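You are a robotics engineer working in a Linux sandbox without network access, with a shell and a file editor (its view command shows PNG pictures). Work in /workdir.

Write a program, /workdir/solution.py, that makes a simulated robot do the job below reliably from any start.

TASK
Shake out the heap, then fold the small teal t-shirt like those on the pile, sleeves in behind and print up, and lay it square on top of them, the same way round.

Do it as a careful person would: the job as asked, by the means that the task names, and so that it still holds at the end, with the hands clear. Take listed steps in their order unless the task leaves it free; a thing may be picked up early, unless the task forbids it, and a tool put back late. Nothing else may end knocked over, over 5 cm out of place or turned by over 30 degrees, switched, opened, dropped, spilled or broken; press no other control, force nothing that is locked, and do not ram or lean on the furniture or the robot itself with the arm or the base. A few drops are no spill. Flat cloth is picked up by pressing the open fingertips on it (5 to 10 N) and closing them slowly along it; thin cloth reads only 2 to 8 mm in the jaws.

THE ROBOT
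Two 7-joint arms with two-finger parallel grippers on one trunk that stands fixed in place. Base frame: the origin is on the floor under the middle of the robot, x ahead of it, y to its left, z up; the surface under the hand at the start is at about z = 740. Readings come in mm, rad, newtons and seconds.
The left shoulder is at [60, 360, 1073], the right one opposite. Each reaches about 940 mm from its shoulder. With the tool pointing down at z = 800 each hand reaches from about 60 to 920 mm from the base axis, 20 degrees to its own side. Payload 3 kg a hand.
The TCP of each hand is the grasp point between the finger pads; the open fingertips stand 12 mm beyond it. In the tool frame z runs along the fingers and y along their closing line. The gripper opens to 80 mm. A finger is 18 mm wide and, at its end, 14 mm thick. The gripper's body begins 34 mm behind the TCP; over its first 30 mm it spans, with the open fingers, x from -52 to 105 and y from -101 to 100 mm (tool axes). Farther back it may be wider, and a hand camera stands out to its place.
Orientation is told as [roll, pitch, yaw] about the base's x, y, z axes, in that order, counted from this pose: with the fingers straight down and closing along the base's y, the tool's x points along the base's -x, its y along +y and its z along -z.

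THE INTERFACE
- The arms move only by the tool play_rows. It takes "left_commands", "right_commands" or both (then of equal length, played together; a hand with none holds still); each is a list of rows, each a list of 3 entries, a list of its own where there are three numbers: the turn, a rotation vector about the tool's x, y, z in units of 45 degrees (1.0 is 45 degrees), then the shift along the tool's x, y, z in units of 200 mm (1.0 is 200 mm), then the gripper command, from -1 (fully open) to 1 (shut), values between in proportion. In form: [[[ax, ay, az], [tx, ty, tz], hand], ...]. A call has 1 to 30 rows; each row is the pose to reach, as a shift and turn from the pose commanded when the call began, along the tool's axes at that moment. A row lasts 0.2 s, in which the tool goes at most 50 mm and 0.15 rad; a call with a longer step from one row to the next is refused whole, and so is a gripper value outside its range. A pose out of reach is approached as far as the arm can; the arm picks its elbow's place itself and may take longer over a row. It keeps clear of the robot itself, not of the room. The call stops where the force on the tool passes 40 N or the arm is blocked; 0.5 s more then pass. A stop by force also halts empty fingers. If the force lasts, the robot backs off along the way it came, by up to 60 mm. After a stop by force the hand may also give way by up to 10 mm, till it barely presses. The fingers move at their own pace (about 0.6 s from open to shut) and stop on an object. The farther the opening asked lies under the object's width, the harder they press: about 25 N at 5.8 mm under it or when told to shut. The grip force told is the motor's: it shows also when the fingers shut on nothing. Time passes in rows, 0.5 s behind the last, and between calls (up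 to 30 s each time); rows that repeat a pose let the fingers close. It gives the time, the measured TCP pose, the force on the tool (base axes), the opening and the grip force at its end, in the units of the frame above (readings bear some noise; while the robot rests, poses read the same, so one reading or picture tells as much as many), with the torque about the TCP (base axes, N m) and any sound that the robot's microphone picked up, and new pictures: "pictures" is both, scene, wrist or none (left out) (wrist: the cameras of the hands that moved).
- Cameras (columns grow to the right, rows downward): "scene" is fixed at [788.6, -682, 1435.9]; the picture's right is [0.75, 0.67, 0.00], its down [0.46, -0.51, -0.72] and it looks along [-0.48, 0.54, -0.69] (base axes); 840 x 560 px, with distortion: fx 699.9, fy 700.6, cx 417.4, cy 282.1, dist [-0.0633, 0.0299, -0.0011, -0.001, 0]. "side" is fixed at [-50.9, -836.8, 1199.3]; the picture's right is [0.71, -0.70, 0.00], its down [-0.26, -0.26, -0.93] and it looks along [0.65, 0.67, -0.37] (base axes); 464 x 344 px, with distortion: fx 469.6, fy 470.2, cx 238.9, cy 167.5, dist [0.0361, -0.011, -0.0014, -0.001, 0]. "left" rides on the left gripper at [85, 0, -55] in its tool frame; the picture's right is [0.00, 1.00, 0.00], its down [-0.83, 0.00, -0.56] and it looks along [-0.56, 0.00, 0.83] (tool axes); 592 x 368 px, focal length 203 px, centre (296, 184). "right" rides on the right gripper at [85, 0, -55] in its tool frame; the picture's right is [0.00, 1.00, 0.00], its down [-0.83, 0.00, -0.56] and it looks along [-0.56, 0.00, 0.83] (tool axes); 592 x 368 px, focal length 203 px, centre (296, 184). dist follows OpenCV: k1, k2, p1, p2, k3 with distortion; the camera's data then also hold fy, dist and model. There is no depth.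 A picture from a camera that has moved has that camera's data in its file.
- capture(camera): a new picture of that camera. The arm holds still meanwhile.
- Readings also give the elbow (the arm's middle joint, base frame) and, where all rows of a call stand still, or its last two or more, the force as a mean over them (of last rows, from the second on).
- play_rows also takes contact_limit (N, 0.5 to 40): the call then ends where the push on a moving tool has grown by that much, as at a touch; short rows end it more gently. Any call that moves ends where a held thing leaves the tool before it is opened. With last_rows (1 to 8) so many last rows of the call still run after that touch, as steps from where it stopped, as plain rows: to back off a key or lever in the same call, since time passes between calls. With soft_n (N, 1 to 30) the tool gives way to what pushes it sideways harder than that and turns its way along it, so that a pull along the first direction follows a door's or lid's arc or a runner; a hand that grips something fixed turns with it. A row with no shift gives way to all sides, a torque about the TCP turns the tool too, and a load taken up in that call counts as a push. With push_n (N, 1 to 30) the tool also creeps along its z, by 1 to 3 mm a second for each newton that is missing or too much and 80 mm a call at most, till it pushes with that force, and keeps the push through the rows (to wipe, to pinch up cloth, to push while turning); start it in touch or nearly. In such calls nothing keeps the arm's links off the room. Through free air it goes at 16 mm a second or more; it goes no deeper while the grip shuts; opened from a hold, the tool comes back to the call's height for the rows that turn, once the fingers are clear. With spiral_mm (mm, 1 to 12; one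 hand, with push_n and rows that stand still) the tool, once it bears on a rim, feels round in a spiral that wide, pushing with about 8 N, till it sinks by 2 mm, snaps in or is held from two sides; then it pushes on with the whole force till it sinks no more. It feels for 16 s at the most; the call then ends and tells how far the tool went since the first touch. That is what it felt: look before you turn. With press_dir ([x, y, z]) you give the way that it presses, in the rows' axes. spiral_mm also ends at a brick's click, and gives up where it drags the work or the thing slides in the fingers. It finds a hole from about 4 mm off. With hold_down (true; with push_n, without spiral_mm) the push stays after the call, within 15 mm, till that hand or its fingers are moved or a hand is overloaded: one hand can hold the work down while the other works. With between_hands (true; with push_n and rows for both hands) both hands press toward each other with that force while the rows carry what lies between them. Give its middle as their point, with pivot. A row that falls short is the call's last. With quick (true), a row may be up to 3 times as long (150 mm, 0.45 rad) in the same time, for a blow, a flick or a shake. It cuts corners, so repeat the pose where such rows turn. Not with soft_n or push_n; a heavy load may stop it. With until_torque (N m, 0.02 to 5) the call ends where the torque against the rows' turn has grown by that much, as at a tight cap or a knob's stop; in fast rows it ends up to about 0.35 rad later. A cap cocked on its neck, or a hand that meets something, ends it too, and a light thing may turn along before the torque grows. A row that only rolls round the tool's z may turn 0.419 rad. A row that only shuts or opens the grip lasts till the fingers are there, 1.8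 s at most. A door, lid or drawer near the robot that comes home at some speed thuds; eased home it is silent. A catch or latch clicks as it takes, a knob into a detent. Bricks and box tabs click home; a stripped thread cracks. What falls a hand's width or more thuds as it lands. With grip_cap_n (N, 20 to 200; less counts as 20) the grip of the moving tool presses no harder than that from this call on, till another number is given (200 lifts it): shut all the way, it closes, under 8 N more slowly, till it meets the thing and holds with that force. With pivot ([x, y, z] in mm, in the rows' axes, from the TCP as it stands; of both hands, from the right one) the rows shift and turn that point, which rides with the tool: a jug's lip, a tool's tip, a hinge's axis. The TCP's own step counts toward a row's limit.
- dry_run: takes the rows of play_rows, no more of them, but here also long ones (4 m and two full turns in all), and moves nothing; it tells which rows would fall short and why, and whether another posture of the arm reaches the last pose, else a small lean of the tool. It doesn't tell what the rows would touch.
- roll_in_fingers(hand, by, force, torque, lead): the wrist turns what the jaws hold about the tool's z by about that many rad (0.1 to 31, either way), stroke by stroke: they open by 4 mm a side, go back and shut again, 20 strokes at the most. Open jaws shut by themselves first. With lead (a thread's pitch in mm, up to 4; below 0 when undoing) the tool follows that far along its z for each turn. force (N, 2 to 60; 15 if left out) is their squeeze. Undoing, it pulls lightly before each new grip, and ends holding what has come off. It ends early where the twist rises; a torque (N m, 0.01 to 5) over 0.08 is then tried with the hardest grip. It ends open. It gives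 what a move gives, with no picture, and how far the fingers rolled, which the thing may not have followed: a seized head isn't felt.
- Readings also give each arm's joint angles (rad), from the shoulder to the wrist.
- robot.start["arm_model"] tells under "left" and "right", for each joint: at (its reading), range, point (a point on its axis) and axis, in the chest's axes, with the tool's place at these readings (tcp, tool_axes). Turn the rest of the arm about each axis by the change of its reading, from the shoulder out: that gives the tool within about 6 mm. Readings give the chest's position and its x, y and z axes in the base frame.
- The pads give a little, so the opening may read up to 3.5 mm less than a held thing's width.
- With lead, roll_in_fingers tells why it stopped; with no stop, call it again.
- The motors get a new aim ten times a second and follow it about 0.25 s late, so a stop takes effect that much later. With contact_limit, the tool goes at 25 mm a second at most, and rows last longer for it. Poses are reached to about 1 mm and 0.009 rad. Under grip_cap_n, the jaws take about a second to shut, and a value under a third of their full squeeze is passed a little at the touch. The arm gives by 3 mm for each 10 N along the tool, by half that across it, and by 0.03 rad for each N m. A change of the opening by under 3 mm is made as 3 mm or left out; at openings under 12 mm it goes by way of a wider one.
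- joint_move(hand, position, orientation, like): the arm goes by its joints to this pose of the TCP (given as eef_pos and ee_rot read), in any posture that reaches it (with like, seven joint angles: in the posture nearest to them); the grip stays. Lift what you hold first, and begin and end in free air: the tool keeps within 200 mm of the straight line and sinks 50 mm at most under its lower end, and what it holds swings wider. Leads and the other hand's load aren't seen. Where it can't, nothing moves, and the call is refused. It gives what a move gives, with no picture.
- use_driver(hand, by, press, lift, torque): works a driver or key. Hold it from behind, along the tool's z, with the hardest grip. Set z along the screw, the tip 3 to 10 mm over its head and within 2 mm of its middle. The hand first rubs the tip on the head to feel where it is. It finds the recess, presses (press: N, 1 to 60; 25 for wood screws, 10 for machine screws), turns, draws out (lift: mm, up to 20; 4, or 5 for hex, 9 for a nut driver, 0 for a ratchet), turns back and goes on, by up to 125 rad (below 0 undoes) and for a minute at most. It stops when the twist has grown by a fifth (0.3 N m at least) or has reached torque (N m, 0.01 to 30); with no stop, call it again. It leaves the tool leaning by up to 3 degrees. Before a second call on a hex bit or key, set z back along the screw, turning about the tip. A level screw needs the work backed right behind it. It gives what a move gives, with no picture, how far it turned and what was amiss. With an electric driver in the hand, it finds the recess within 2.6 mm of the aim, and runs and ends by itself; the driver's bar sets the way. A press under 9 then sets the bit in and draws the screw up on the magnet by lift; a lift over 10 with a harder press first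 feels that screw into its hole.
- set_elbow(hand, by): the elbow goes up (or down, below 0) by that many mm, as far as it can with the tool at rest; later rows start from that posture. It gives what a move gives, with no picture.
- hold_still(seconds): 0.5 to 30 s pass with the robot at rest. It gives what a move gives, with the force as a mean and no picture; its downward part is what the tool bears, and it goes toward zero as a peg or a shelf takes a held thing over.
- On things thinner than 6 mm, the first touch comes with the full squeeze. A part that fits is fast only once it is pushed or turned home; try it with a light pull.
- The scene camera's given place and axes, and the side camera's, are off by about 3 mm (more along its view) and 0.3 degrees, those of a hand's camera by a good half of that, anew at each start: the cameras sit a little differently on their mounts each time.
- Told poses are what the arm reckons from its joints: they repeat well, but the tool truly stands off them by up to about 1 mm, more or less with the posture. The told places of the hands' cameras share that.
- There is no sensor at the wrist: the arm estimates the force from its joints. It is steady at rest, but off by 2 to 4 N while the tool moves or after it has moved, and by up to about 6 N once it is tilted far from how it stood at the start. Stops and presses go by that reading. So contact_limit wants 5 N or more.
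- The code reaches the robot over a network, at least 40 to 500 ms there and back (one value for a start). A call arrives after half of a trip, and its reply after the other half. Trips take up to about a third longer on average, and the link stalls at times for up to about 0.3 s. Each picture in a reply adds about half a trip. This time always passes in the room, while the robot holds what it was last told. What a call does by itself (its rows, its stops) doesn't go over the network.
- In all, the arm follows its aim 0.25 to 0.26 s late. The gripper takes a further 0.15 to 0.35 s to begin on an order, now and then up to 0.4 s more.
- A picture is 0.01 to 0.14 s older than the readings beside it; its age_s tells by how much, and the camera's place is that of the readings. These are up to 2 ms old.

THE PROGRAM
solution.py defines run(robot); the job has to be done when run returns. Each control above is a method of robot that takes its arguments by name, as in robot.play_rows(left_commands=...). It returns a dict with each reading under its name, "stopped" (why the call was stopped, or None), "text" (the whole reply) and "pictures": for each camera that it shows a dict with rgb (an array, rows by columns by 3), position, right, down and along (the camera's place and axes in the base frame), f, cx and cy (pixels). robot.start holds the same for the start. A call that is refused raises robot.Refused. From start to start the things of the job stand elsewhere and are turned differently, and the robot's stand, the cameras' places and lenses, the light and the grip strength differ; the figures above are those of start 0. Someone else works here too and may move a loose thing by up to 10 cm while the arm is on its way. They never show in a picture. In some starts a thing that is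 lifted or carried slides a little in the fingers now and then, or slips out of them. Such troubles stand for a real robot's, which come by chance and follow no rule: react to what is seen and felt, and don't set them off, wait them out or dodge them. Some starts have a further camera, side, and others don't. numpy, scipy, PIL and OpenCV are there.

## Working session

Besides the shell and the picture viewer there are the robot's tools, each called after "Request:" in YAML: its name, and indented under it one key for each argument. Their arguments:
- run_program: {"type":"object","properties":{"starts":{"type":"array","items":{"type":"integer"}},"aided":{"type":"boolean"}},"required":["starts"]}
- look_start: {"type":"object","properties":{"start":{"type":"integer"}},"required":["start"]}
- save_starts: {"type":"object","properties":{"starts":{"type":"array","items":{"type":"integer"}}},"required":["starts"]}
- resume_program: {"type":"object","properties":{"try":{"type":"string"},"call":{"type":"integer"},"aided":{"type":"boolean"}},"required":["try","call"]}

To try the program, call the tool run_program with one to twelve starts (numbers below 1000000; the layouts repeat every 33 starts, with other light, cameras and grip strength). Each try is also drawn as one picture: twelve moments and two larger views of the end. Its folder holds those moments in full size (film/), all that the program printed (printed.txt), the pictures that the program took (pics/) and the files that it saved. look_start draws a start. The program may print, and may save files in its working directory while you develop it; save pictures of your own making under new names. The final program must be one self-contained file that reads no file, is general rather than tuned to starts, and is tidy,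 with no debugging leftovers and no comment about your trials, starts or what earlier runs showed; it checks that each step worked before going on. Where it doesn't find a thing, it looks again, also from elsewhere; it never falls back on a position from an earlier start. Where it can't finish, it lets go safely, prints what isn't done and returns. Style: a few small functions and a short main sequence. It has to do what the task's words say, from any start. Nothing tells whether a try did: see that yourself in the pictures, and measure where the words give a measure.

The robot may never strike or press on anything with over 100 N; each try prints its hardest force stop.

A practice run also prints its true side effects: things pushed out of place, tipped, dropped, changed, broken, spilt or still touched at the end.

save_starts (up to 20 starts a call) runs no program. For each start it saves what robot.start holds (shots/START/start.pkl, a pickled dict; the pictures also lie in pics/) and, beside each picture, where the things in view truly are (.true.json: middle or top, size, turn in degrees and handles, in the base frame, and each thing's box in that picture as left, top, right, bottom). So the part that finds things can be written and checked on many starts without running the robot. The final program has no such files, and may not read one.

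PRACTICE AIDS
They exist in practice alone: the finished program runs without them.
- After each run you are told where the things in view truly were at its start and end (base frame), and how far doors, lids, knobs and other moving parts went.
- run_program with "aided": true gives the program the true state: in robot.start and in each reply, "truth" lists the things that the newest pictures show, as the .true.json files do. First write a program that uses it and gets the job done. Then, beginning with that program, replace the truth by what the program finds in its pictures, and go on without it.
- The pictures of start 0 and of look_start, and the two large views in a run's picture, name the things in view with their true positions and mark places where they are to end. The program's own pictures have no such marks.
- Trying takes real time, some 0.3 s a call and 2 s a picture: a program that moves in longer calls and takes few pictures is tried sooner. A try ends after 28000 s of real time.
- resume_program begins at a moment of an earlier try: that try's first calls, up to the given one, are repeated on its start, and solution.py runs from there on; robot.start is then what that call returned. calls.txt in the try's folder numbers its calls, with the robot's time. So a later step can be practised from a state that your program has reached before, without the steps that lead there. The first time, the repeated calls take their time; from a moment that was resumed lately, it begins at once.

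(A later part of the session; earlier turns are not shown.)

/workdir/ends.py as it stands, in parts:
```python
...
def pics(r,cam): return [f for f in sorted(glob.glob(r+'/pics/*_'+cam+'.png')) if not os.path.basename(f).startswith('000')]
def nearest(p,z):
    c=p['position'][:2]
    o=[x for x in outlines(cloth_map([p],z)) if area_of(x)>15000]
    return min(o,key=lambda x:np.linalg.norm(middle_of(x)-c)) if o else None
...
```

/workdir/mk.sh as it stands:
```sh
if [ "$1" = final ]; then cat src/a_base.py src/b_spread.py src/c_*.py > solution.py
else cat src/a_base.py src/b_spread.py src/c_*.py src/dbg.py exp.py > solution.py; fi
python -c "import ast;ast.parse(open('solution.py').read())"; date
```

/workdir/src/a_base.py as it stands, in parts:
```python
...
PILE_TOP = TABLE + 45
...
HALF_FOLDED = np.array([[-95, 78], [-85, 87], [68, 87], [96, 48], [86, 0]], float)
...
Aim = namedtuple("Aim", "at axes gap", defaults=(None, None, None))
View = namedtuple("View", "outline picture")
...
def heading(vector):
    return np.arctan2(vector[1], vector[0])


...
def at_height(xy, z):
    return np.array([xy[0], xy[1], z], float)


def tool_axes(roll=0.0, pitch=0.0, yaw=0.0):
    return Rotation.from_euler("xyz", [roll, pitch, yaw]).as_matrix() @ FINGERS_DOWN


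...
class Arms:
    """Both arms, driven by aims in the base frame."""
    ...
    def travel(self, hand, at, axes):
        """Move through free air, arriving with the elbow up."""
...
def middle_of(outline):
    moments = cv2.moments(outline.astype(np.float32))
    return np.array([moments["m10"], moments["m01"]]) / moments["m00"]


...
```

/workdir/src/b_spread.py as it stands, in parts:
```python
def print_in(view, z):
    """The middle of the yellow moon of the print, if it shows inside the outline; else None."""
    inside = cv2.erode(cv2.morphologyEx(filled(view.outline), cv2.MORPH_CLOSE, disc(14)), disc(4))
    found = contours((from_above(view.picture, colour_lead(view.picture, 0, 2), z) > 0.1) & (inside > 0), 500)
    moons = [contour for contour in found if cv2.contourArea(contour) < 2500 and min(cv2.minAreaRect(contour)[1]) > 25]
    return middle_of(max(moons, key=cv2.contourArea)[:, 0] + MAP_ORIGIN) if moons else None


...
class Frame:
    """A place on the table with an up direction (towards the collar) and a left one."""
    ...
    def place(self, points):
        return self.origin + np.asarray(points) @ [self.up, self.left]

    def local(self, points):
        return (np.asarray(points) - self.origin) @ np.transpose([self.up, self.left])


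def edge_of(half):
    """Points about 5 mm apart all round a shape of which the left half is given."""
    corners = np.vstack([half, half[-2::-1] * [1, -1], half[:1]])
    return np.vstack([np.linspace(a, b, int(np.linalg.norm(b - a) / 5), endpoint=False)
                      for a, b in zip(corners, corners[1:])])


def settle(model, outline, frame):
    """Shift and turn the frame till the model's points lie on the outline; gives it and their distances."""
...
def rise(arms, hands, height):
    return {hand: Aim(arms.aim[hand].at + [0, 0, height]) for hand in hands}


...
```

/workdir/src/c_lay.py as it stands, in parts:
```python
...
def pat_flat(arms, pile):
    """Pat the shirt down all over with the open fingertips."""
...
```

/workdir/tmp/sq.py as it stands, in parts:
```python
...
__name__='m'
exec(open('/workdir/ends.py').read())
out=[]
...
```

Request:
run_program:
  starts: [323,324,325,326,327,328,329,330,331,332,333,334]

```text
start 323: the program ran to its end; ended at 305 s after 119 calls; force stops 0; side effects: none; picture: runs/095_start323/film.png
truly, at the start (base frame, mm): small teal t-shirt middle [528.0, -339.0, 774.0], its own corners (two of the hem, then the upper outer ends) [[626.0, -311.0, 743.0], [534.0, -304.0, 741.0], [462.0, -264.0, 744.0], [558.0, -436.0, 741.0]], the middle of its top edge [432.0, -376.0, 751.0], 23% lying open; folded teal t-shirt middle [480.0, -607.0, 774.0], turned -57.0 degrees; folded teal t-shirt middle [480.0, -602.0, 754.0], turned -59.0 degrees; shirt board middle [482.0, -601.0, 742.0], turned -58.0 degrees
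truly, at the end (base frame, mm): small teal t-shirt middle [470.0, -615.0, 796.0], its own corners (two of the hem, then the upper outer ends) [[534.0, -532.0, 794.0], [571.0, -602.0, 795.0], [456.0, -586.0, 804.0], [485.0, -638.0, 790.0]], the middle of its top edge [559.0, -574.0, 793.0], 28% lying open; folded teal t-shirt middle [481.0, -607.0, 774.0], turned -57.0 degrees; folded teal t-shirt middle [481.0, -602.0, 754.0], turned -59.0 degrees; shirt board middle [483.0, -601.0, 742.0], turned -58.0 degrees

start 324: the program ran to its end; ended at 250 s after 119 calls; force stops 0; side effects: none; picture: runs/095_start324/film.png
truly, at the start (base frame, mm): small teal t-shirt middle [470.0, -83.0, 774.0], its own corners (two of the hem, then the upper outer ends) [[571.0, -72.0, 743.0], [482.0, -50.0, 741.0], [417.0, 1.0, 744.0], [483.0, -184.0, 741.0]], the middle of its top edge [369.0, -104.0, 751.0], 23% lying open; folded teal t-shirt middle [425.0, -349.0, 774.0], turned -69.0 degrees; folded teal t-shirt middle [427.0, -338.0, 754.0], turned -72.0 degrees; shirt board middle [428.0, -343.0, 742.0], turned -70.0 degrees
truly, at the end (base frame, mm): small teal t-shirt middle [399.0, -345.0, 794.0], its own corners (two of the hem, then the upper outer ends) [[473.0, -253.0, 798.0], [503.0, -349.0, 791.0], [384.0, -323.0, 797.0], [412.0, -377.0, 791.0]], the middle of its top edge [493.0, -303.0, 786.0], 27% lying open; folded teal t-shirt middle [445.0, -347.0, 774.0], turned -69.0 degrees; folded teal t-shirt middle [447.0, -336.0, 754.0], turned -71.0 degrees; shirt board middle [441.0, -341.0, 742.0], turned -70.0 degrees

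start 325: the program ran to its end; ended at 267 s after 129 calls; force stops 0; side effects: none; picture: runs/095_start325/film.png
truly, at the start (base frame, mm): small teal t-shirt middle [494.0, -58.0, 774.0], its own corners (two of the hem, then the upper outer ends) [[593.0, -34.0, 743.0], [501.0, -23.0, 741.0], [430.0, 19.0, 744.0], [520.0, -156.0, 741.0]], the middle of its top edge [396.0, -92.0, 751.0], 23% lying open; folded teal t-shirt middle [601.0, -353.0, 774.0], turned -73.0 degrees; folded teal t-shirt middle [604.0, -342.0, 754.0], turned -75.0 degrees; shirt board middle [605.0, -348.0, 742.0], turned -74.0 degrees
truly, at the end (base frame, mm): small teal t-shirt middle [596.0, -358.0, 795.0], its own corners (two of the hem, then the upper outer ends) [[669.0, -277.0, 793.0], [708.0, -408.0, 790.0], [602.0, -318.0, 794.0], [611.0, -394.0, 789.0]], the middle of its top edge [696.0, -332.0, 786.0], 31% lying open; folded teal t-shirt middle [602.0, -352.0, 774.0], turned -72.0 degrees; folded teal t-shirt middle [605.0, -342.0, 754.0], turned -75.0 degrees; shirt board middle [605.0, -347.0, 742.0], turned -74.0 degrees

start 326: the program ran to its end; ended at 289 s after 119 calls; force stops 0; side effects: none; picture: runs/095_start326/film.png
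truly, at the start (base frame, mm): small teal t-shirt middle [540.0, -131.0, 774.0], its own corners (two of the hem, then the upper outer ends) [[634.0, -91.0, 743.0], [541.0, -95.0, 741.0], [465.0, -65.0, 744.0], [581.0, -224.0, 741.0]], the middle of its top edge [449.0, -179.0, 751.0], 23% lying open; folded teal t-shirt middle [493.0, -361.0, 774.0], turned -79.0 degrees; folded teal t-shirt middle [498.0, -352.0, 754.0], turned -81.0 degrees; shirt board middle [497.0, -357.0, 742.0], turned -80.0 degrees; flowered tea towel middle [854.0, -491.0, 760.0], its own corners [[974.0, -494.0, 741.0], [892.0, -438.0, 741.0], [738.0, -538.0, 741.0], [823.0, -437.0, 769.0]], 17% lying open
truly, at the end (base frame, mm): small teal t-shirt middle [472.0, -365.0, 795.0], its own corners (two of the hem, then the upper outer ends) [[563.0, -298.0, 793.0], [577.0, -382.0, 795.0], [476.0, -320.0, 798.0], [489.0, -402.0, 794.0]], the middle of its top edge [570.0, -354.0, 794.0], 28% lying open; folded teal t-shirt middle [494.0, -361.0, 774.0], turned -79.0 degrees; folded teal t-shirt middle [498.0, -352.0, 754.0], turned -81.0 degrees; shirt board middle [498.0, -357.0, 742.0], turned -80.0 degrees

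start 327: the program ran to its end; ended at 253 s after 121 calls; force stops 0; side effects: none; picture: runs/095_start327/film.png
truly, at the start (base frame, mm): small teal t-shirt middle [491.0, -365.0, 774.0], its own corners (two of the hem, then the upper outer ends) [[584.0, -323.0, 743.0], [491.0, -329.0, 741.0], [414.0, -301.0, 744.0], [535.0, -456.0, 741.0]], the middle of its top edge [401.0, -416.0, 751.0], 23% lying open; folded teal t-shirt middle [527.0, -679.0, 774.0], turned -107.0 degrees; folded teal t-shirt middle [530.0, -676.0, 754.0], turned -110.0 degrees; shirt board middle [533.0, -677.0, 742.0], turned -109.0 degrees
truly, at the end (base frame, mm): small teal t-shirt middle [508.0, -675.0, 795.0], its own corners (two of the hem, then the upper outer ends) [[624.0, -657.0, 795.0], [593.0, -752.0, 796.0], [515.0, -656.0, 794.0], [500.0, -710.0, 794.0]], the middle of its top edge [596.0, -718.0, 791.0], 28% lying open; folded teal t-shirt middle [527.0, -679.0, 774.0], turned -107.0 degrees; folded teal t-shirt middle [531.0, -676.0, 754.0], turned -110.0 degrees; shirt board middle [533.0, -677.0, 742.0], turned -109.0 degrees

start 328: the program ran to its end; ended at 249 s after 119 calls; force stops 0; side effects: none; picture: runs/095_start328/film.png
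truly, at the start (base frame, mm): small teal t-shirt middle [564.0, -188.0, 774.0], its own corners (two of the hem, then the upper outer ends) [[664.0, -169.0, 743.0], [573.0, -154.0, 741.0], [504.0, -108.0, 744.0], [586.0, -287.0, 741.0]], the middle of its top edge [465.0, -217.0, 751.0], 23% lying open; folded teal t-shirt middle [521.0, -471.0, 774.0], turned -109.0 degrees; folded teal t-shirt middle [524.0, -468.0, 754.0], turned -111.0 degrees; shirt board middle [527.0, -469.0, 742.0], turned -110.0 degrees
truly, at the end (base frame, mm): small teal t-shirt middle [505.0, -468.0, 796.0], its own corners (two of the hem, then the upper outer ends) [[612.0, -449.0, 791.0], [581.0, -534.0, 786.0], [515.0, -443.0, 803.0], [494.0, -504.0, 793.0]], the middle of its top edge [598.0, -495.0, 792.0], 28% lying open; folded teal t-shirt middle [521.0, -471.0, 774.0], turned -109.0 degrees; folded teal t-shirt middle [524.0, -468.0, 754.0], turned -111.0 degrees; shirt board middle [527.0, -469.0, 742.0], turned -110.0 degrees

start 329: the program ran to its end; ended at 268 s after 127 calls; force stops 0; side effects: none; picture: runs/095_start329/film.png
truly, at the start (base frame, mm): small teal t-shirt middle [604.0, -57.0, 774.0], its own corners (two of the hem, then the upper outer ends) [[703.0, -34.0, 743.0], [611.0, -23.0, 741.0], [541.0, 20.0, 744.0], [629.0, -156.0, 741.0]], the middle of its top edge [506.0, -90.0, 751.0], 23% lying open; folded teal t-shirt middle [629.0, -377.0, 774.0], turned -125.0 degrees; folded teal t-shirt middle [630.0, -372.0, 754.0], turned -128.0 degrees; shirt board middle [636.0, -377.0, 742.0], turned -126.0 degrees
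truly, at the end (base frame, mm): small teal t-shirt middle [617.0, -368.0, 798.0], its own corners (two of the hem, then the upper outer ends) [[716.0, -374.0, 798.0], [660.0, -457.0, 787.0], [642.0, -357.0, 798.0], [608.0, -407.0, 802.0]], the middle of its top edge [693.0, -424.0, 787.0], 28% lying open; folded teal t-shirt middle [630.0, -377.0, 774.0], turned -125.0 degrees; folded teal t-shirt middle [631.0, -372.0, 754.0], turned -128.0 degrees; shirt board middle [636.0, -376.0, 742.0], turned -126.0 degrees

start 330: the program ran to its end; ended at 292 s after 119 calls; force stops 0; side effects: none; picture: runs/095_start330/film.png
truly, at the start (base frame, mm): small teal t-shirt middle [437.0, -487.0, 774.0], its own corners (two of the hem, then the upper outer ends) [[535.0, -458.0, 743.0], [443.0, -452.0, 741.0], [370.0, -413.0, 744.0], [468.0, -584.0, 741.0]], the middle of its top edge [341.0, -525.0, 751.0], 23% lying open; folded teal t-shirt middle [430.0, -768.0, 774.0], turned -86.0 degrees; folded teal t-shirt middle [436.0, -762.0, 754.0], turned -89.0 degrees; shirt board middle [435.0, -764.0, 742.0], turned -88.0 degrees
truly, at the end (base frame, mm): small teal t-shirt middle [417.0, -769.0, 797.0], its own corners (two of the hem, then the upper outer ends) [[516.0, -708.0, 796.0], [521.0, -790.0, 793.0], [420.0, -753.0, 798.0], [425.0, -795.0, 793.0]], the middle of its top edge [514.0, -763.0, 796.0], 27% lying open; folded teal t-shirt middle [430.0, -768.0, 774.0], turned -86.0 degrees; folded teal t-shirt middle [436.0, -762.0, 754.0], turned -89.0 degrees; shirt board middle [435.0, -764.0, 742.0], turned -88.0 degrees

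start 331: the program ran to its end; ended at 286 s after 122 calls; force stops 0; side effects: none; picture: runs/095_start331/film.png
truly, at the start (base frame, mm): small teal t-shirt middle [639.0, -127.0, 774.0], its own corners (two of the hem, then the upper outer ends) [[740.0, -111.0, 743.0], [649.0, -93.0, 741.0], [582.0, -46.0, 744.0], [658.0, -227.0, 741.0]], the middle of its top edge [539.0, -153.0, 751.0], 23% lying open; folded teal t-shirt middle [667.0, -420.0, 774.0], turned -77.0 degrees; folded teal t-shirt middle [671.0, -410.0, 754.0], turned -79.0 degrees; shirt board middle [671.0, -415.0, 742.0], turned -78.0 degrees
truly, at the end (base frame, mm): small teal t-shirt middle [662.0, -422.0, 796.0], its own corners (two of the hem, then the upper outer ends) [[743.0, -360.0, 790.0], [760.0, -433.0, 797.0], [657.0, -396.0, 801.0], [671.0, -458.0, 793.0]], the middle of its top edge [759.0, -397.0, 789.0], 28% lying open; folded teal t-shirt middle [666.0, -420.0, 774.0], turned -77.0 degrees; folded teal t-shirt middle [670.0, -410.0, 754.0], turned -79.0 degrees; shirt board middle [670.0, -415.0, 742.0], turned -78.0 degrees

start 332: the program ran to its end; ended at 251 s after 121 calls; force stops 0; side effects: none; picture: runs/095_start332/film.png
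truly, at the start (base frame, mm): small teal t-shirt middle [627.0, -49.0, 774.0], its own corners (two of the hem, then the upper outer ends) [[723.0, -17.0, 743.0], [631.0, -14.0, 741.0], [557.0, 23.0, 744.0], [661.0, -145.0, 741.0]], the middle of its top edge [532.0, -90.0, 751.0], 23% lying open; folded teal t-shirt middle [575.0, -331.0, 774.0], turned -109.0 degrees; folded teal t-shirt middle [579.0, -328.0, 754.0], turned -111.0 degrees; shirt board middle [581.0, -329.0, 742.0], turned -110.0 degrees
truly, at the end (base frame, mm): small teal t-shirt middle [565.0, -328.0, 796.0], its own corners (two of the hem, then the upper outer ends) [[671.0, -344.0, 794.0], [639.0, -412.0, 798.0], [589.0, -304.0, 800.0], [544.0, -346.0, 790.0]], the middle of its top edge [645.0, -373.0, 799.0], 27% lying open; folded teal t-shirt middle [576.0, -331.0, 774.0], turned -109.0 degrees; folded teal t-shirt middle [579.0, -328.0, 754.0], turned -111.0 degrees; shirt board middle [581.0, -329.0, 742.0], turned -110.0 degrees

start 333: the program ran to its end; ended at 251 s after 119 calls; force stops 0; side effects: none; picture: runs/095_start333/film.png
truly, at the start (base frame, mm): small teal t-shirt middle [492.0, -82.0, 774.0], its own corners (two of the hem, then the upper outer ends) [[594.0, -73.0, 743.0], [504.0, -48.0, 741.0], [441.0, 4.0, 744.0], [503.0, -183.0, 741.0]], the middle of its top edge [391.0, -100.0, 751.0], 23% lying open; folded teal t-shirt middle [557.0, -368.0, 774.0], turned -72.0 degrees; folded teal t-shirt middle [560.0, -358.0, 754.0], turned -75.0 degrees; shirt board middle [560.0, -363.0, 742.0], turned -73.0 degrees; flowered tea towel middle [804.0, -440.0, 761.0], its own corners [[924.0, -444.0, 741.0], [842.0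, -389.0, 741.0], [688.0, -489.0, 741.0], [772.0, -387.0, 768.0]], 17% lying open
truly, at the end (base frame, mm): small teal t-shirt middle [547.0, -372.0, 796.0], its own corners (two of the hem, then the upper outer ends) [[630.0, -302.0, 791.0], [645.0, -387.0, 793.0], [551.0, -329.0, 801.0], [554.0, -404.0, 790.0]], the middle of its top edge [643.0, -344.0, 786.0], 28% lying open; folded teal t-shirt middle [557.0, -368.0, 774.0], turned -72.0 degrees; folded teal t-shirt middle [560.0, -358.0, 754.0], turned -75.0 degrees; shirt board middle [561.0, -363.0, 742.0], turned -73.0 degrees

start 334: the program ran to its end; ended at 292 s after 133 calls; force stops 0; side effects: none; picture: runs/095_start334/film.png
truly, at the start (base frame, mm): small teal t-shirt middle [725.0, -239.0, 774.0], its own corners (two of the hem, then the upper outer ends) [[824.0, -214.0, 743.0], [732.0, -204.0, 741.0], [661.0, -163.0, 744.0], [753.0, -337.0, 741.0]], the middle of its top edge [628.0, -274.0, 751.0], 23% lying open; folded teal t-shirt middle [632.0, -472.0, 774.0], turned -98.0 degrees; folded teal t-shirt middle [637.0, -468.0, 754.0], turned -101.0 degrees; shirt board middle [638.0, -469.0, 742.0], turned -100.0 degrees
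truly, at the end (base frame, mm): small teal t-shirt middle [615.0, -474.0, 796.0], its own corners (two of the hem, then the upper outer ends) [[719.0, -448.0, 789.0], [697.0, -520.0, 796.0], [619.0, -468.0, 803.0], [601.0, -507.0, 797.0]], the middle of its top edge [714.0, -504.0, 791.0], 28% lying open; folded teal t-shirt middle [633.0, -472.0, 774.0], turned -98.0 degrees; folded teal t-shirt middle [637.0, -468.0, 754.0], turned -101.0 degrees; shirt board middle [638.0, -469.0, 742.0], turned -100.0 degrees
```

```bash
cd /workdir && python ends.py 095; cat runs/095_*/printed.txt; tail -42 runs/095_start324/calls.txt | tr '\n' ';'
```

```text
323 26 looks 5 2 ext [-100.  -96.] [96. 90.] moon [ 6. -1.]
324 27 looks 5 2 ext [-101.  -85.] [106.  96.] moon [-5. 15.]
325 28 looks 5 3 ext [ -98. -101.] [105.  93.] moon [9. 3.]
326 29 looks 5 2 ext [-109.  -90.] [89. 86.] moon [-6. -0.]
327 30 looks 5 2 ext [-106.  -96.] [90. 85.] moon [-3. -2.]
328 31 looks 5 2 ext [-104. -100.] [99. 84.] moon [-2. -1.]
329 32 looks 5 3 ext [-105.  -93.] [95. 87.] moon [7. 2.]
330 0 looks 5 2 ext [-104.  -90.] [100.  88.] moon [2. 3.]
331 1 looks 5 2 ext [-91. -97.] [104.  86.] moon [13.  0.]
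332 2 looks 5 2 ext [-100.  -94.] [99. 97.] moon [ 7. 14.]
333 3 looks 5 2 ext [-101.  -91.] [101.  92.] moon [8. 7.]
334 4 looks 6 2 ext [-105.  -93.] [97. 82.] moon [ 8. -2.]
78 167.2 s play_rows;79 169.5 s play_rows;80 171.2 s play_rows;81 173.9 s joint_move;82 178.3 s joint_move;83 179.9 s play_rows;84 180.1 s capture;85 183.1 s joint_move;86 185.5 s joint_move;87 186.9 s play_rows;88 187.0 s capture;89 189.6 s joint_move;90 191.6 s play_rows;91 194.8 s play_rows;92 197.2 s play_rows;93 202.6 s play_rows;94 206.6 s play_rows;95 209.4 s play_rows;96 212.7 s joint_move;97 213.9 s play_rows;98 215.7 s play_rows;99 217.5 s play_rows;100 219.3 s play_rows;101 221.1 s play_rows;102 223.0 s play_rows;103 224.7 s play_rows;104 226.5 s play_rows;105 228.3 s play_rows;106 230.1 s play_rows;107 231.7 s play_rows;108 233.6 s play_rows;109 235.2 s play_rows;110 237.2 s play_rows;111 238.8 s play_rows;112 240.7 s play_rows;113 241.7 s play_rows;114 243.8 s joint_move;115 245.2 s play_rows;116 245.3 s capture;117 246.7 s play_rows;118 247.9 s play_rows;119 249.5 s joint_move;
```

View /workdir/tmp/a.png

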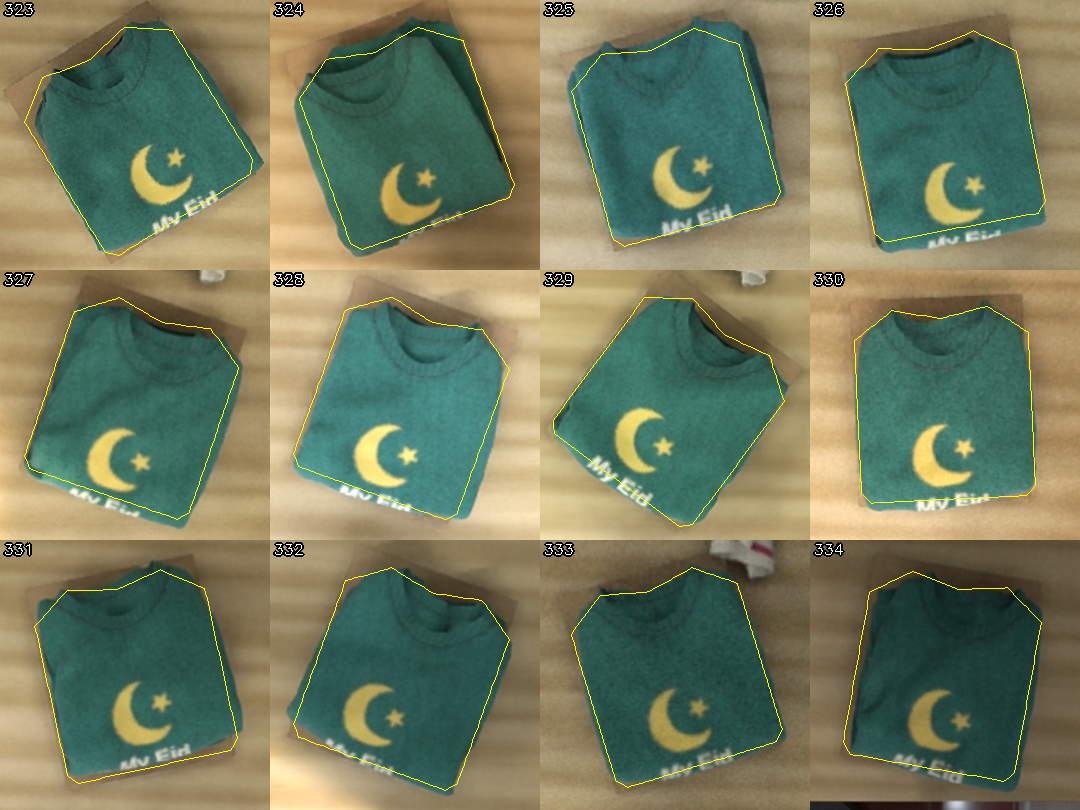

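View /workdir/runs/095_start324/film.png

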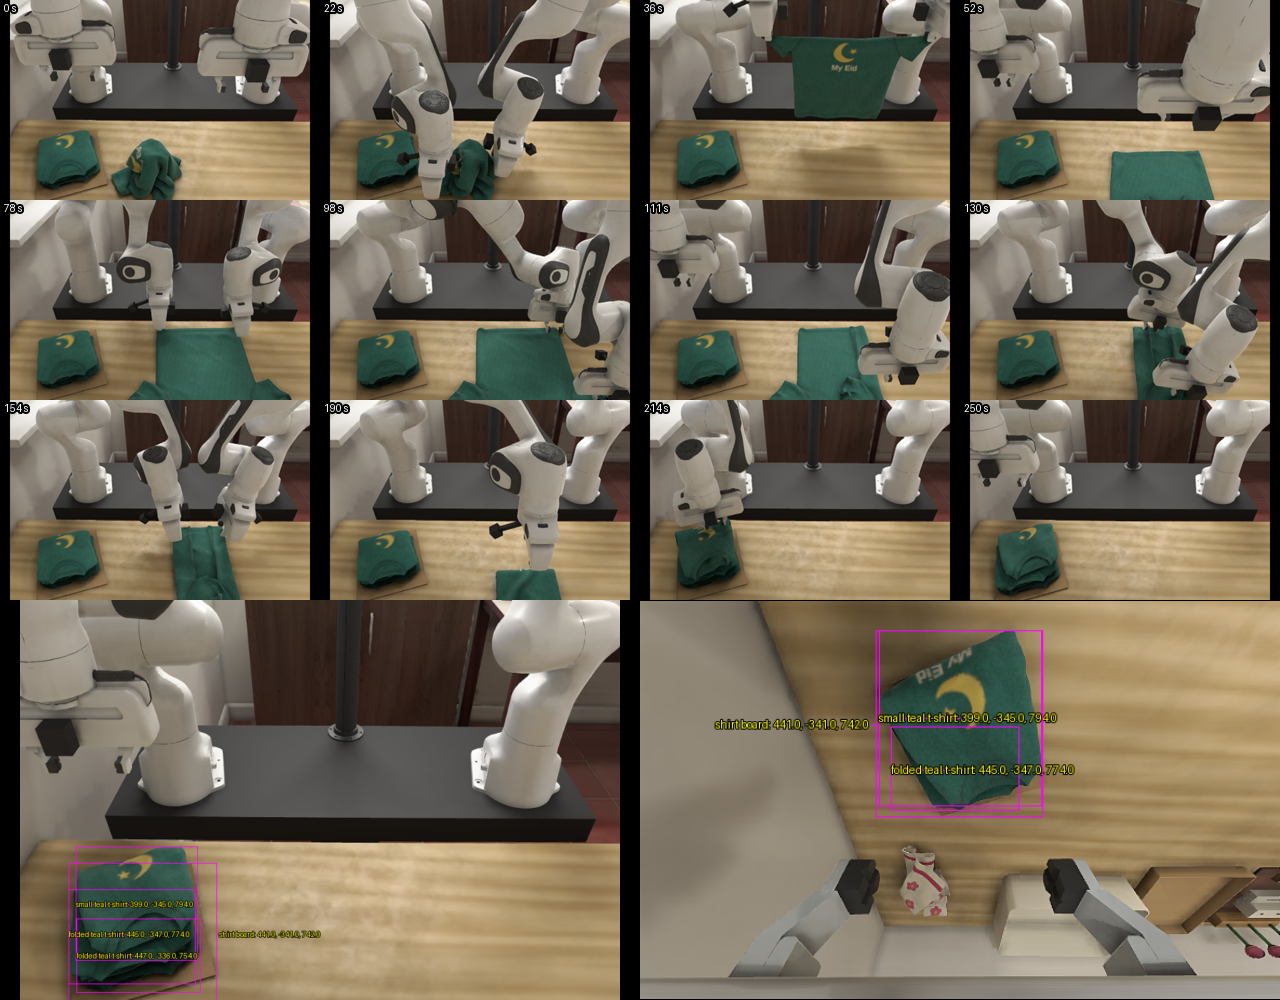

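```bash
cd /workdir && ls runs/095_start324/film; python - <<'E'
import cv2,glob,numpy as np
fs=sorted(glob.glob('runs/095_start324/film/*.png'))
ims=[cv2.imread(f) for f in (fs[0],fs[9],fs[10],fs[11])]
print(ims[0].shape)
h,w=ims[0].shape[:2]
ims=[cv2.resize(i[int(h*.35):,:int(w*.42)],None,fx=1,fy=1) for i in ims]
cv2.imwrite('tmp/a.png',np.hstack(ims))
E
```

```text
00_0s.png
01_22s.png
02_36s.png
03_52s.png
04_78s.png
05_98s.png
06_111s.png
07_130s.png
08_154s.png
09_190s.png
10_214s.png
11_250s.png
(400, 640, 3)
```

View /workdir/tmp/a.png

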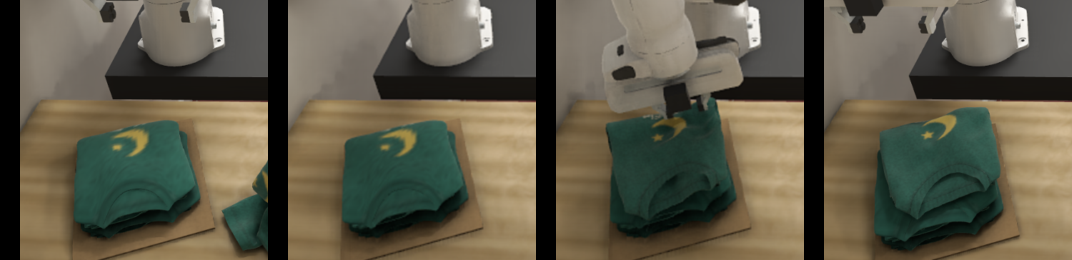

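```bash
cd /workdir && cat > exp.py <<'E'
def things(robot):
    t=robot.capture(camera="scene").get("truth"); t=t.get('things') if isinstance(t,dict) else t
    return [np.round(x['centre'][:2]).tolist() for x in t if 'shirt' in x['name']]
@guarded
def run(robot):
    arms=Arms(robot); pile=Frame([425,-349],np.radians(21))
    print(things(robot))
    real=arms.move
    def move(*a,**k):
        real(*a,**k); r=arms.reply
        print('touch' if k else 'move ',np.round(r['right_eef_pos']),np.round(r['right_ee_rot'],2),np.round(r['right_contact_force']),things(robot))
    arms.move=move
    pat_flat(arms,pile)
E
sh mk.sh
```

```text
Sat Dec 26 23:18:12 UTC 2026
```

Request:
resume_program:
  try: "095_start324"
  call: 95
  aided: true

```text
start 324: the program ran to its end; ended at 243 s after 34 calls; force stops 0; side effects: eid tee is still touched; picture: runs/096_start324/film.png
truly, at the start (base frame, mm): small teal t-shirt middle [470.0, -83.0, 774.0], its own corners (two of the hem, then the upper outer ends) [[571.0, -72.0, 743.0], [482.0, -50.0, 741.0], [417.0, 1.0, 744.0], [483.0, -184.0, 741.0]], the middle of its top edge [369.0, -104.0, 751.0], 23% lying open; folded teal t-shirt middle [425.0, -349.0, 774.0], turned -69.0 degrees; folded teal t-shirt middle [427.0, -338.0, 754.0], turned -72.0 degrees; shirt board middle [428.0, -343.0, 742.0], turned -70.0 degrees
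truly, at the end (base frame, mm): small teal t-shirt middle [398.0, -345.0, 795.0], its own corners (two of the hem, then the upper outer ends) [[473.0, -256.0, 790.0], [501.0, -351.0, 791.0], [383.0, -323.0, 799.0], [409.0, -377.0, 791.0]], the middle of its top edge [495.0, -305.0, 786.0], 28% lying open; folded teal t-shirt middle [425.0, -349.0, 774.0], turned -69.0 degrees; folded teal t-shirt middle [428.0, -338.0, 754.0], turned -72.0 degrees; shirt board middle [428.0, -343.0, 742.0], turned -70.0 degrees; flowered tea towel middle [804.0, -441.0, 760.0], its own corners [[924.0, -444.0, 741.0], [842.0, -388.0, 741.0], [688.0, -488.0, 741.0], [773.0, -387.0, 769.0]], 17% lying open
[1] z835 [[403.0, -347.0], [425.0, -349.0], [427.0, -338.0], [428.0, -343.0]]
[4] z822 move  [ 343. -338.  827.] [0.02 0.08 0.36] [-0.  1.  2.] [[403.0, -347.0], [425.0, -349.0], [427.0, -338.0], [428.0, -343.0]]
touch [ 343. -338.  807.] [0.02 0.08 0.36] [-1.  2.  7.] [[400.0, -347.0], [425.0, -349.0], [427.0, -338.0], [428.0, -343.0]]
[8] z820 move  [ 372. -412.  825.] [0.   0.   0.37] [-1.  1.  1.] [[400.0, -347.0], [425.0, -349.0], [427.0, -338.0], [428.0, -343.0]]
[10] z819 touch [ 373. -413.  806.] [0.   0.   0.37] [0. 0. 6.] [[397.0, -349.0], [425.0, -349.0], [427.0, -338.0], [428.0, -343.0]]
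move  [ 415. -395.  825.] [0.   0.   0.37] [-1.  0.  2.] [[397.0, -349.0], [425.0, -349.0], [427.0, -338.0], [428.0, -343.0]]
touch [ 416. -395.  806.] [0.   0.   0.37] [-1.  0.  5.] [[398.0, -349.0], [425.0, -349.0], [427.0, -338.0], [428.0, -343.0]]
[16] z820 move  [ 387. -320.  825.] [0.   0.   0.37] [-2. -0.  2.] [[397.0, -349.0], [425.0, -349.0], [427.0, -338.0], [428.0, -343.0]]
[18] z824 touch [ 387. -321.  807.] [0.   0.   0.37] [-1.  1.  7.] [[397.0, -349.0], [425.0, -349.0], [428.0, -338.0], [428.0, -343.0]]
[20] z818 move  [ 431. -304.  825.] [0.   0.   0.37] [-1.  0.  2.] [[397.0, -348.0], [425.0, -349.0], [428.0, -338.0], [428.0, -343.0]]
[22] z816 touch [ 432. -303.  808.] [0.   0.   0.37] [-1.  2.  5.] [[397.0, -346.0], [425.0, -349.0], [428.0, -338.0], [428.0, -343.0]]
[24] z817 move  [ 459. -379.  824.] [-0.    0.    0.36] [-2.  2.  1.] [[397.0, -346.0], [425.0, -349.0], [428.0, -338.0], [428.0, -343.0]]
[26] z817 touch [ 460. -380.  805.] [-0.    0.    0.36] [-1.  1.  5.] [[397.0, -346.0], [425.0, -349.0], [428.0, -338.0], [428.0, -343.0]]
[28] z817 move  [ 497. -360.  825.] [-0.    0.    0.37] [-1.  0.  3.] [[397.0, -346.0], [425.0, -349.0], [428.0, -338.0], [428.0, -343.0]]
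touch [ 498. -361.  802.] [0.   0.   0.37] [-0.  0.  4.] [[397.0, -346.0], [425.0, -349.0], [428.0, -338.0], [428.0, -343.0]]
move  [ 471. -291.  824.] [-0.   -0.    0.36] [-0. -1.  2.] [[397.0, -346.0], [425.0, -349.0], [428.0, -338.0], [428.0, -343.0]]
touch [ 472. -290.  806.] [ 0.   -0.    0.37] [-2.  0.  5.] [[398.0, -345.0], [425.0, -349.0], [428.0, -338.0], [428.0, -343.0]]
```

```bash
cd /workdir && cat > tmp/pf.py <<'E'
import sys,re; runs=sys.argv[1:]; sys.argv=['x']
__name__='m'
exec(open('/workdir/ends.py').read())
for r in sorted(sum((glob.glob('runs/'+x+'*') for x in runs),[])):
    ps=[p for p in map(load,pics(r,'right')) if 1050<p['position'][2]<1125]
    if not ps: continue
    o=nearest(ps[0],PILE_TOP-8); m=print_in(View(o,ps[0]),PILE_TOP); mid=middle_of(o)
    pile=settle(edge_of(HALF_FOLDED),o,Frame(mid,heading(mid-m)+0.15))[0]
    own=pile.local(o)
    print(r[-3:],pile.origin.round(),round(np.degrees(pile.angle)-90,1),own.min(0).round(),own.max(0).round(),pile.local(m).round())
E
python tmp/pf.py 095_ 093_
```

```text
312 [ 457. -737.] -95.8 [-96. -86.] [94. 86.] [-58.  10.]
313 [ 699. -494.] -66.9 [-95. -87.] [93. 86.] [-57.  10.]
314 [ 499. -432.] -82.9 [-95. -86.] [94. 86.] [-57.  11.]
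315 [ 818. -375.] -107.1 [-96. -88.] [93. 83.] [-58.   6.]
316 [ 609. -420.] -121.1 [-97. -86.] [95. 87.] [-58.  11.]
317 [ 679. -404.] -102.1 [-95. -86.] [95. 87.] [-57.  10.]
318 [ 575. -337.] -94.9 [-95. -85.] [95. 87.] [-57.  10.]
319 [ 512. -351.] -104.8 [-95. -86.] [95. 86.] [-57.  10.]
320 [ 391. -425.] -89.1 [-96. -86.] [95. 87.] [-58.  10.]
321 [ 594. -382.] -81.0 [-96. -86.] [95. 88.] [-58.  11.]
322 [ 650. -491.] -72.2 [-95. -86.] [94. 87.] [-57.  11.]
340 [ 518. -422.] -88.7 [-94. -86.] [94. 85.] [-57.  10.]
323 [ 479. -609.] -58.2 [-95. -86.] [94. 87.] [-57.  10.]
324 [ 422. -348.] -70.5 [-95. -86.] [94. 85.] [-57.   8.]
325 [ 600. -354.] -74.3 [-95. -86.] [94. 87.] [-57.  10.]
326 [ 493. -362.] -79.3 [-96. -86.] [94. 87.] [-58.  11.]
327 [ 525. -678.] -108.8 [-96. -87.] [94. 86.] [-58.  10.]
328 [ 518. -471.] -109.9 [-96. -86.] [94. 86.] [-57.  10.]
329 [ 629. -376.] -126.7 [-95. -86.] [94. 86.] [-57.  10.]
330 [ 429. -770.] -87.2 [-95. -86.] [94. 87.] [-57.  11.]
331 [ 666. -422.] -77.7 [-96. -86.] [93. 87.] [-58.  11.]
332 [ 576. -333.] -109.8 [-96. -87.] [95. 87.] [-58.  10.]
333 [ 556. -370.] -73.0 [-96. -86.] [94. 87.] [-58.  11.]
334 [ 630. -472.] -100.0 [-95. -86.] [94. 86.] [-57.  10.]
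```

```bash
cd /workdir && sed -i 's/Frame(\[425,-349\],np.radians(21))/Frame([422,-348],np.radians(19.5))/' exp.py && sh mk.sh
```

```text
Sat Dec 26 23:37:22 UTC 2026
```

Request:
resume_program:
  try: "095_start324"
  call: 95
  aided: true

```text
start 324: the program ran to its end; ended at 244 s after 34 calls; force stops 0; side effects: eid tee is still touched; picture: runs/097_start324/film.png
truly, at the start (base frame, mm): small teal t-shirt middle [470.0, -83.0, 774.0], its own corners (two of the hem, then the upper outer ends) [[571.0, -72.0, 743.0], [482.0, -50.0, 741.0], [417.0, 1.0, 744.0], [483.0, -184.0, 741.0]], the middle of its top edge [369.0, -104.0, 751.0], 23% lying open; folded teal t-shirt middle [425.0, -349.0, 774.0], turned -69.0 degrees; folded teal t-shirt middle [427.0, -338.0, 754.0], turned -72.0 degrees; shirt board middle [428.0, -343.0, 742.0], turned -70.0 degrees
truly, at the end (base frame, mm): small teal t-shirt middle [400.0, -343.0, 795.0], its own corners (two of the hem, then the upper outer ends) [[476.0, -256.0, 790.0], [504.0, -348.0, 791.0], [386.0, -322.0, 798.0], [412.0, -376.0, 791.0]], the middle of its top edge [497.0, -302.0, 786.0], 28% lying open; folded teal t-shirt middle [425.0, -349.0, 774.0], turned -69.0 degrees; folded teal t-shirt middle [428.0, -338.0, 754.0], turned -71.0 degrees; shirt board middle [428.0, -343.0, 742.0], turned -70.0 degrees; flowered tea towel middle [804.0, -441.0, 760.0], its own corners [[924.0, -444.0, 741.0], [842.0, -388.0, 741.0], [688.0, -488.0, 741.0], [773.0, -387.0, 769.0]], 17% lying open
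[1] z835 [[403.0, -347.0], [425.0, -349.0], [427.0, -338.0], [428.0, -343.0]]
[4] z822 move  [ 340. -335.  826.] [0.02 0.08 0.34] [-1. -0.  2.] [[403.0, -347.0], [425.0, -349.0], [427.0, -338.0], [428.0, -343.0]]
touch [ 342. -334.  807.] [0.02 0.08 0.34] [-1.  1.  6.] [[403.0, -347.0], [425.0, -349.0], [427.0, -338.0], [428.0, -343.0]]
[8] z821 move  [ 367. -410.  825.] [-0.   -0.    0.34] [-0. -0.  0.] [[403.0, -347.0], [425.0, -349.0], [427.0, -338.0], [428.0, -343.0]]
[10] z820 touch [ 367. -410.  807.] [-0.   -0.    0.34] [-1. -0.  4.] [[401.0, -348.0], [425.0, -349.0], [427.0, -338.0], [428.0, -343.0]]
move  [ 413. -394.  824.] [ 0.   -0.    0.34] [-0.  0.  1.] [[401.0, -348.0], [425.0, -349.0], [427.0, -338.0], [428.0, -343.0]]
touch [ 412. -394.  806.] [ 0.01 -0.    0.34] [-1. -0.  5.] [[401.0, -349.0], [425.0, -349.0], [427.0, -338.0], [428.0, -343.0]]
[16] z821 move  [ 385. -319.  824.] [-0.    0.    0.34] [-2.  0.  2.] [[401.0, -348.0], [425.0, -349.0], [427.0, -338.0], [428.0, -343.0]]
[18] z824 touch [ 385. -318.  808.] [-0.    0.    0.34] [0. 1. 5.] [[400.0, -347.0], [425.0, -349.0], [427.0, -338.0], [428.0, -343.0]]
[20] z819 move  [ 430. -304.  824.] [-0.    0.    0.34] [-2.  1.  0.] [[400.0, -347.0], [425.0, -349.0], [427.0, -338.0], [428.0, -343.0]]
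[22] z816 touch [ 430. -303.  807.] [ 0.   -0.    0.34] [-0.  2.  4.] [[400.0, -345.0], [425.0, -349.0], [428.0, -338.0], [428.0, -344.0]]
[24] z816 move  [ 455. -379.  826.] [-0.    0.    0.34] [-1.  0.  1.] [[399.0, -344.0], [425.0, -349.0], [428.0, -338.0], [428.0, -344.0]]
[26] z817 touch [ 456. -379.  805.] [-0.    0.    0.34] [-1. -0.  4.] [[400.0, -344.0], [425.0, -349.0], [428.0, -338.0], [428.0, -343.0]]
[28] z817 move  [ 494. -362.  824.] [-0.    0.01  0.34] [-2. -1.  2.] [[399.0, -344.0], [425.0, -349.0], [428.0, -338.0], [428.0, -343.0]]
touch [ 495. -363.  803.] [-0.    0.    0.34] [-1.  0.  5.] [[400.0, -344.0], [425.0, -349.0], [428.0, -338.0], [428.0, -343.0]]
move  [ 468. -290.  825.] [-0.    0.    0.34] [-1.  0.  1.] [[400.0, -344.0], [425.0, -349.0], [428.0, -338.0], [428.0, -343.0]]
touch [ 469. -290.  806.] [0.   0.   0.34] [-1.  0.  4.] [[400.0, -343.0], [425.0, -349.0], [428.0, -338.0], [428.0, -343.0]]
```

```bash
cd /workdir && cat > solution.py <<'E'
import numpy as np
def run(robot):
    r=robot.start
    print(r['stopped'],r['right_eef_pos'],r['right_ee_rot'],r['right_contact_force'],r['right_gripper_width'],r['right_joint angles'])
    robot.capture(camera="scene")
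E
```

```text
(no output)
```

Request:
resume_program:
  try: "095_start324"
  call: 100

```text
start 324: the program ran to its end; ended at 220 s after 1 calls; force stops 0; side effects: eid tee is still touched; picture: runs/098_start324/film.png
truly, at the start (base frame, mm): small teal t-shirt middle [470.0, -83.0, 774.0], its own corners (two of the hem, then the upper outer ends) [[571.0, -72.0, 743.0], [482.0, -50.0, 741.0], [417.0, 1.0, 744.0], [483.0, -184.0, 741.0]], the middle of its top edge [369.0, -104.0, 751.0], 23% lying open; folded teal t-shirt middle [425.0, -349.0, 774.0], turned -69.0 degrees; folded teal t-shirt middle [427.0, -338.0, 754.0], turned -72.0 degrees; shirt board middle [428.0, -343.0, 742.0], turned -70.0 degrees
truly, at the end (base frame, mm): small teal t-shirt middle [401.0, -348.0, 795.0], its own corners (two of the hem, then the upper outer ends) [[475.0, -260.0, 803.0], [503.0, -352.0, 792.0], [388.0, -327.0, 799.0], [414.0, -381.0, 791.0]], the middle of its top edge [494.0, -305.0, 790.0], 27% lying open; folded teal t-shirt middle [442.0, -345.0, 774.0], turned -69.0 degrees; shirt board middle [439.0, -340.0, 742.0], turned -70.0 degrees; folded teal t-shirt middle [445.0, -335.0, 754.0], turned -71.0 degrees; flowered tea towel middle [804.0, -441.0, 760.0], its own corners [[924.0, -444.0, 741.0], [842.0, -388.0, 741.0], [688.0, -488.0, 741.0], [773.0, -387.0, 769.0]], 17% lying open
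stopped in row 1 (right hand): the force on the tool changed by as much as was asked; the commanded pose now lies on the row's line, as far along as the tool got [366.0, -410.5, 804.9] [-0.002, 0.002, 0.335] [-1.1, -0.4, 8.4] 40.3 [-0.576, 0.056, 0.356, 2.978, -0.199, 0.115, -0.36]
```

Request:
resume_program:
  try: "095_start324"
  call: 98

```text
start 324: the program ran to its end; ended at 216 s after 1 calls; force stops 0; side effects: eid tee is still touched; picture: runs/099_start324/film.png
truly, at the start (base frame, mm): small teal t-shirt middle [470.0, -83.0, 774.0], its own corners (two of the hem, then the upper outer ends) [[571.0, -72.0, 743.0], [482.0, -50.0, 741.0], [417.0, 1.0, 744.0], [483.0, -184.0, 741.0]], the middle of its top edge [369.0, -104.0, 751.0], 23% lying open; folded teal t-shirt middle [425.0, -349.0, 774.0], turned -69.0 degrees; folded teal t-shirt middle [427.0, -338.0, 754.0], turned -72.0 degrees; shirt board middle [428.0, -343.0, 742.0], turned -70.0 degrees
truly, at the end (base frame, mm): small teal t-shirt middle [403.0, -346.0, 796.0], its own corners (two of the hem, then the upper outer ends) [[477.0, -260.0, 803.0], [505.0, -351.0, 792.0], [390.0, -326.0, 799.0], [415.0, -380.0, 791.0]], the middle of its top edge [495.0, -304.0, 789.0], 27% lying open; folded teal t-shirt middle [432.0, -349.0, 774.0], turned -69.0 degrees; folded teal t-shirt middle [435.0, -339.0, 754.0], turned -71.0 degrees; shirt board middle [429.0, -344.0, 742.0], turned -70.0 degrees
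stopped in row 1 (right hand): the force on the tool changed by as much as was asked; the commanded pose now lies on the row's line, as far along as the tool got [341.5, -334.8, 807.5] [0.019, 0.074, 0.347] [0.6, 1.3, 5.1] 40.4 [-0.424, -0.016, 0.527, 3.021, 0.044, 0.209, -0.286]
```

```bash
cd /workdir && cat > exp.py <<'E'
def things(robot):
    t=robot.capture(camera="scene").get("truth"); t=t.get('things') if isinstance(t,dict) else t
    return [np.round(x['centre'][:2]).tolist() for x in t if 'shirt' in x['name']][:2]
@guarded
def run(robot):
    arms=Arms(robot); pile=Frame([425,-349],np.radians(21))
    axes = tool_axes(yaw=pile.angle)
    arms.travel("right", at_height(pile.place([-60, 40]), PILE_TOP + 110), axes)
    for up in (-60,-66,-72,-76,-80,-84):
      for out in (43,-40):
        spot=pile.place([up,out])
        arms.move(rise(arms, ["right"], max(PILE_TOP + 70 - arms.aim["right"].at[2], 0)),
                  *({"right": Aim(at_height(spot, PILE_TOP + up), axes, 40.0)} for up in (70, 41)))
        arms.move({"right": Aim(at_height(spot, PILE_TOP + 5))}, contact_limit=12)
        r=arms.reply
        print(up,out,np.round(r['right_eef_pos']),np.round(r['right_contact_force']),things(robot))
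E
sh mk.sh
```

```text
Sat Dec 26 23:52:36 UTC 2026
```

Request:
resume_program:
  try: "095_start324"
  call: 95
  aided: true

```text
start 324: the program ran to its end; ended at 262 s after 37 calls; force stops 0; side effects: eid tee is still touched; picture: runs/100_start324/film.png
truly, at the start (base frame, mm): small teal t-shirt middle [470.0, -83.0, 774.0], its own corners (two of the hem, then the upper outer ends) [[571.0, -72.0, 743.0], [482.0, -50.0, 741.0], [417.0, 1.0, 744.0], [483.0, -184.0, 741.0]], the middle of its top edge [369.0, -104.0, 751.0], 23% lying open; folded teal t-shirt middle [425.0, -349.0, 774.0], turned -69.0 degrees; folded teal t-shirt middle [427.0, -338.0, 754.0], turned -72.0 degrees; shirt board middle [428.0, -343.0, 742.0], turned -70.0 degrees
truly, at the end (base frame, mm): small teal t-shirt middle [397.0, -348.0, 786.0], its own corners (two of the hem, then the upper outer ends) [[473.0, -261.0, 800.0], [505.0, -352.0, 795.0], [380.0, -329.0, 796.0], [412.0, -385.0, 792.0]], the middle of its top edge [482.0, -312.0, 790.0], 25% lying open; folded teal t-shirt middle [469.0, -343.0, 774.0], turned -68.0 degrees; shirt board middle [458.0, -336.0, 742.0], turned -70.0 degrees; folded teal t-shirt middle [470.0, -333.0, 754.0], turned -71.0 degrees; flowered tea towel middle [804.0, -441.0, 760.0], its own corners [[924.0, -444.0, 741.0], [842.0, -388.0, 741.0], [688.0, -488.0, 741.0], [773.0, -387.0, 769.0]], 17% lying open
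[4] z819 -60 43 [ 354. -329.  806.] [0. 2. 7.] [[401.0, -345.0], [439.0, -352.0]]
[7] z818 -60 -40 [ 384. -408.  805.] [-1. -1.  6.] [[398.0, -347.0], [439.0, -352.0]]
[10] z817 -66 43 [ 348. -333.  806.] [-2.  0.  8.] [[397.0, -347.0], [447.0, -351.0]]
[13] z816 -66 -40 [ 378. -410.  805.] [-2. -1.  8.] [[396.0, -349.0], [454.0, -349.0]]
[16] z816 -72 43 [ 342. -335.  803.] [-1.  0.  1.] [[396.0, -348.0], [462.0, -347.0]]
-72 -40 [ 373. -412.  799.] [-2.  0.  1.] [[398.0, -348.0], [469.0, -343.0]]
[22] z817 -76 43 [ 339. -335.  790.] [-1.  0.  3.] [[397.0, -348.0], [458.0, -336.0]]
[25] z816 -76 -40 [ 368. -414.  790.] [-1.  1.  2.] [[398.0, -348.0], [469.0, -343.0]]
-80 43 [ 334. -338.  790.] [0. 1. 1.] [[397.0, -348.0], [458.0, -336.0]]
-80 -40 [ 365. -415.  790.] [-2.  0.  2.] [[398.0, -348.0], [469.0, -343.0]]
-84 43 [ 331. -339.  790.] [-1.  2.  3.] [[397.0, -348.0], [458.0, -335.0]]
-84 -40 [ 361. -416.  790.] [-0.  1.  1.] [[397.0, -348.0], [469.0, -343.0]]
```

```bash
cd /workdir && cat > exp.py <<'E'
def things(r):
    t=r.get("truth"); t=t.get('things') if isinstance(t,dict) else t
    return [(x['name'][:3],np.round(x['centre']).tolist(),x.get('tilt')) for x in t if 'shirt' in x['name']]
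@guarded
def run(robot):
    arms=Arms(robot); arms.aim['right']=arms.aim['right']._replace(gap=40.0)
    r=robot.start; print(r['right_eef_pos'],r['right_contact_force'],things(robot.capture(camera='scene')))
    for k in range(14):
        arms.move(rise(arms,['right'],-2.0),{})
        r=arms.reply
        print(np.round(r['right_eef_pos']),np.round(r['right_contact_force']),things(robot.capture(camera='scene')))
        if r['right_contact_force'][2]>20: break
E
sh mk.sh
```

```text
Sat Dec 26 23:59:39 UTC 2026
```

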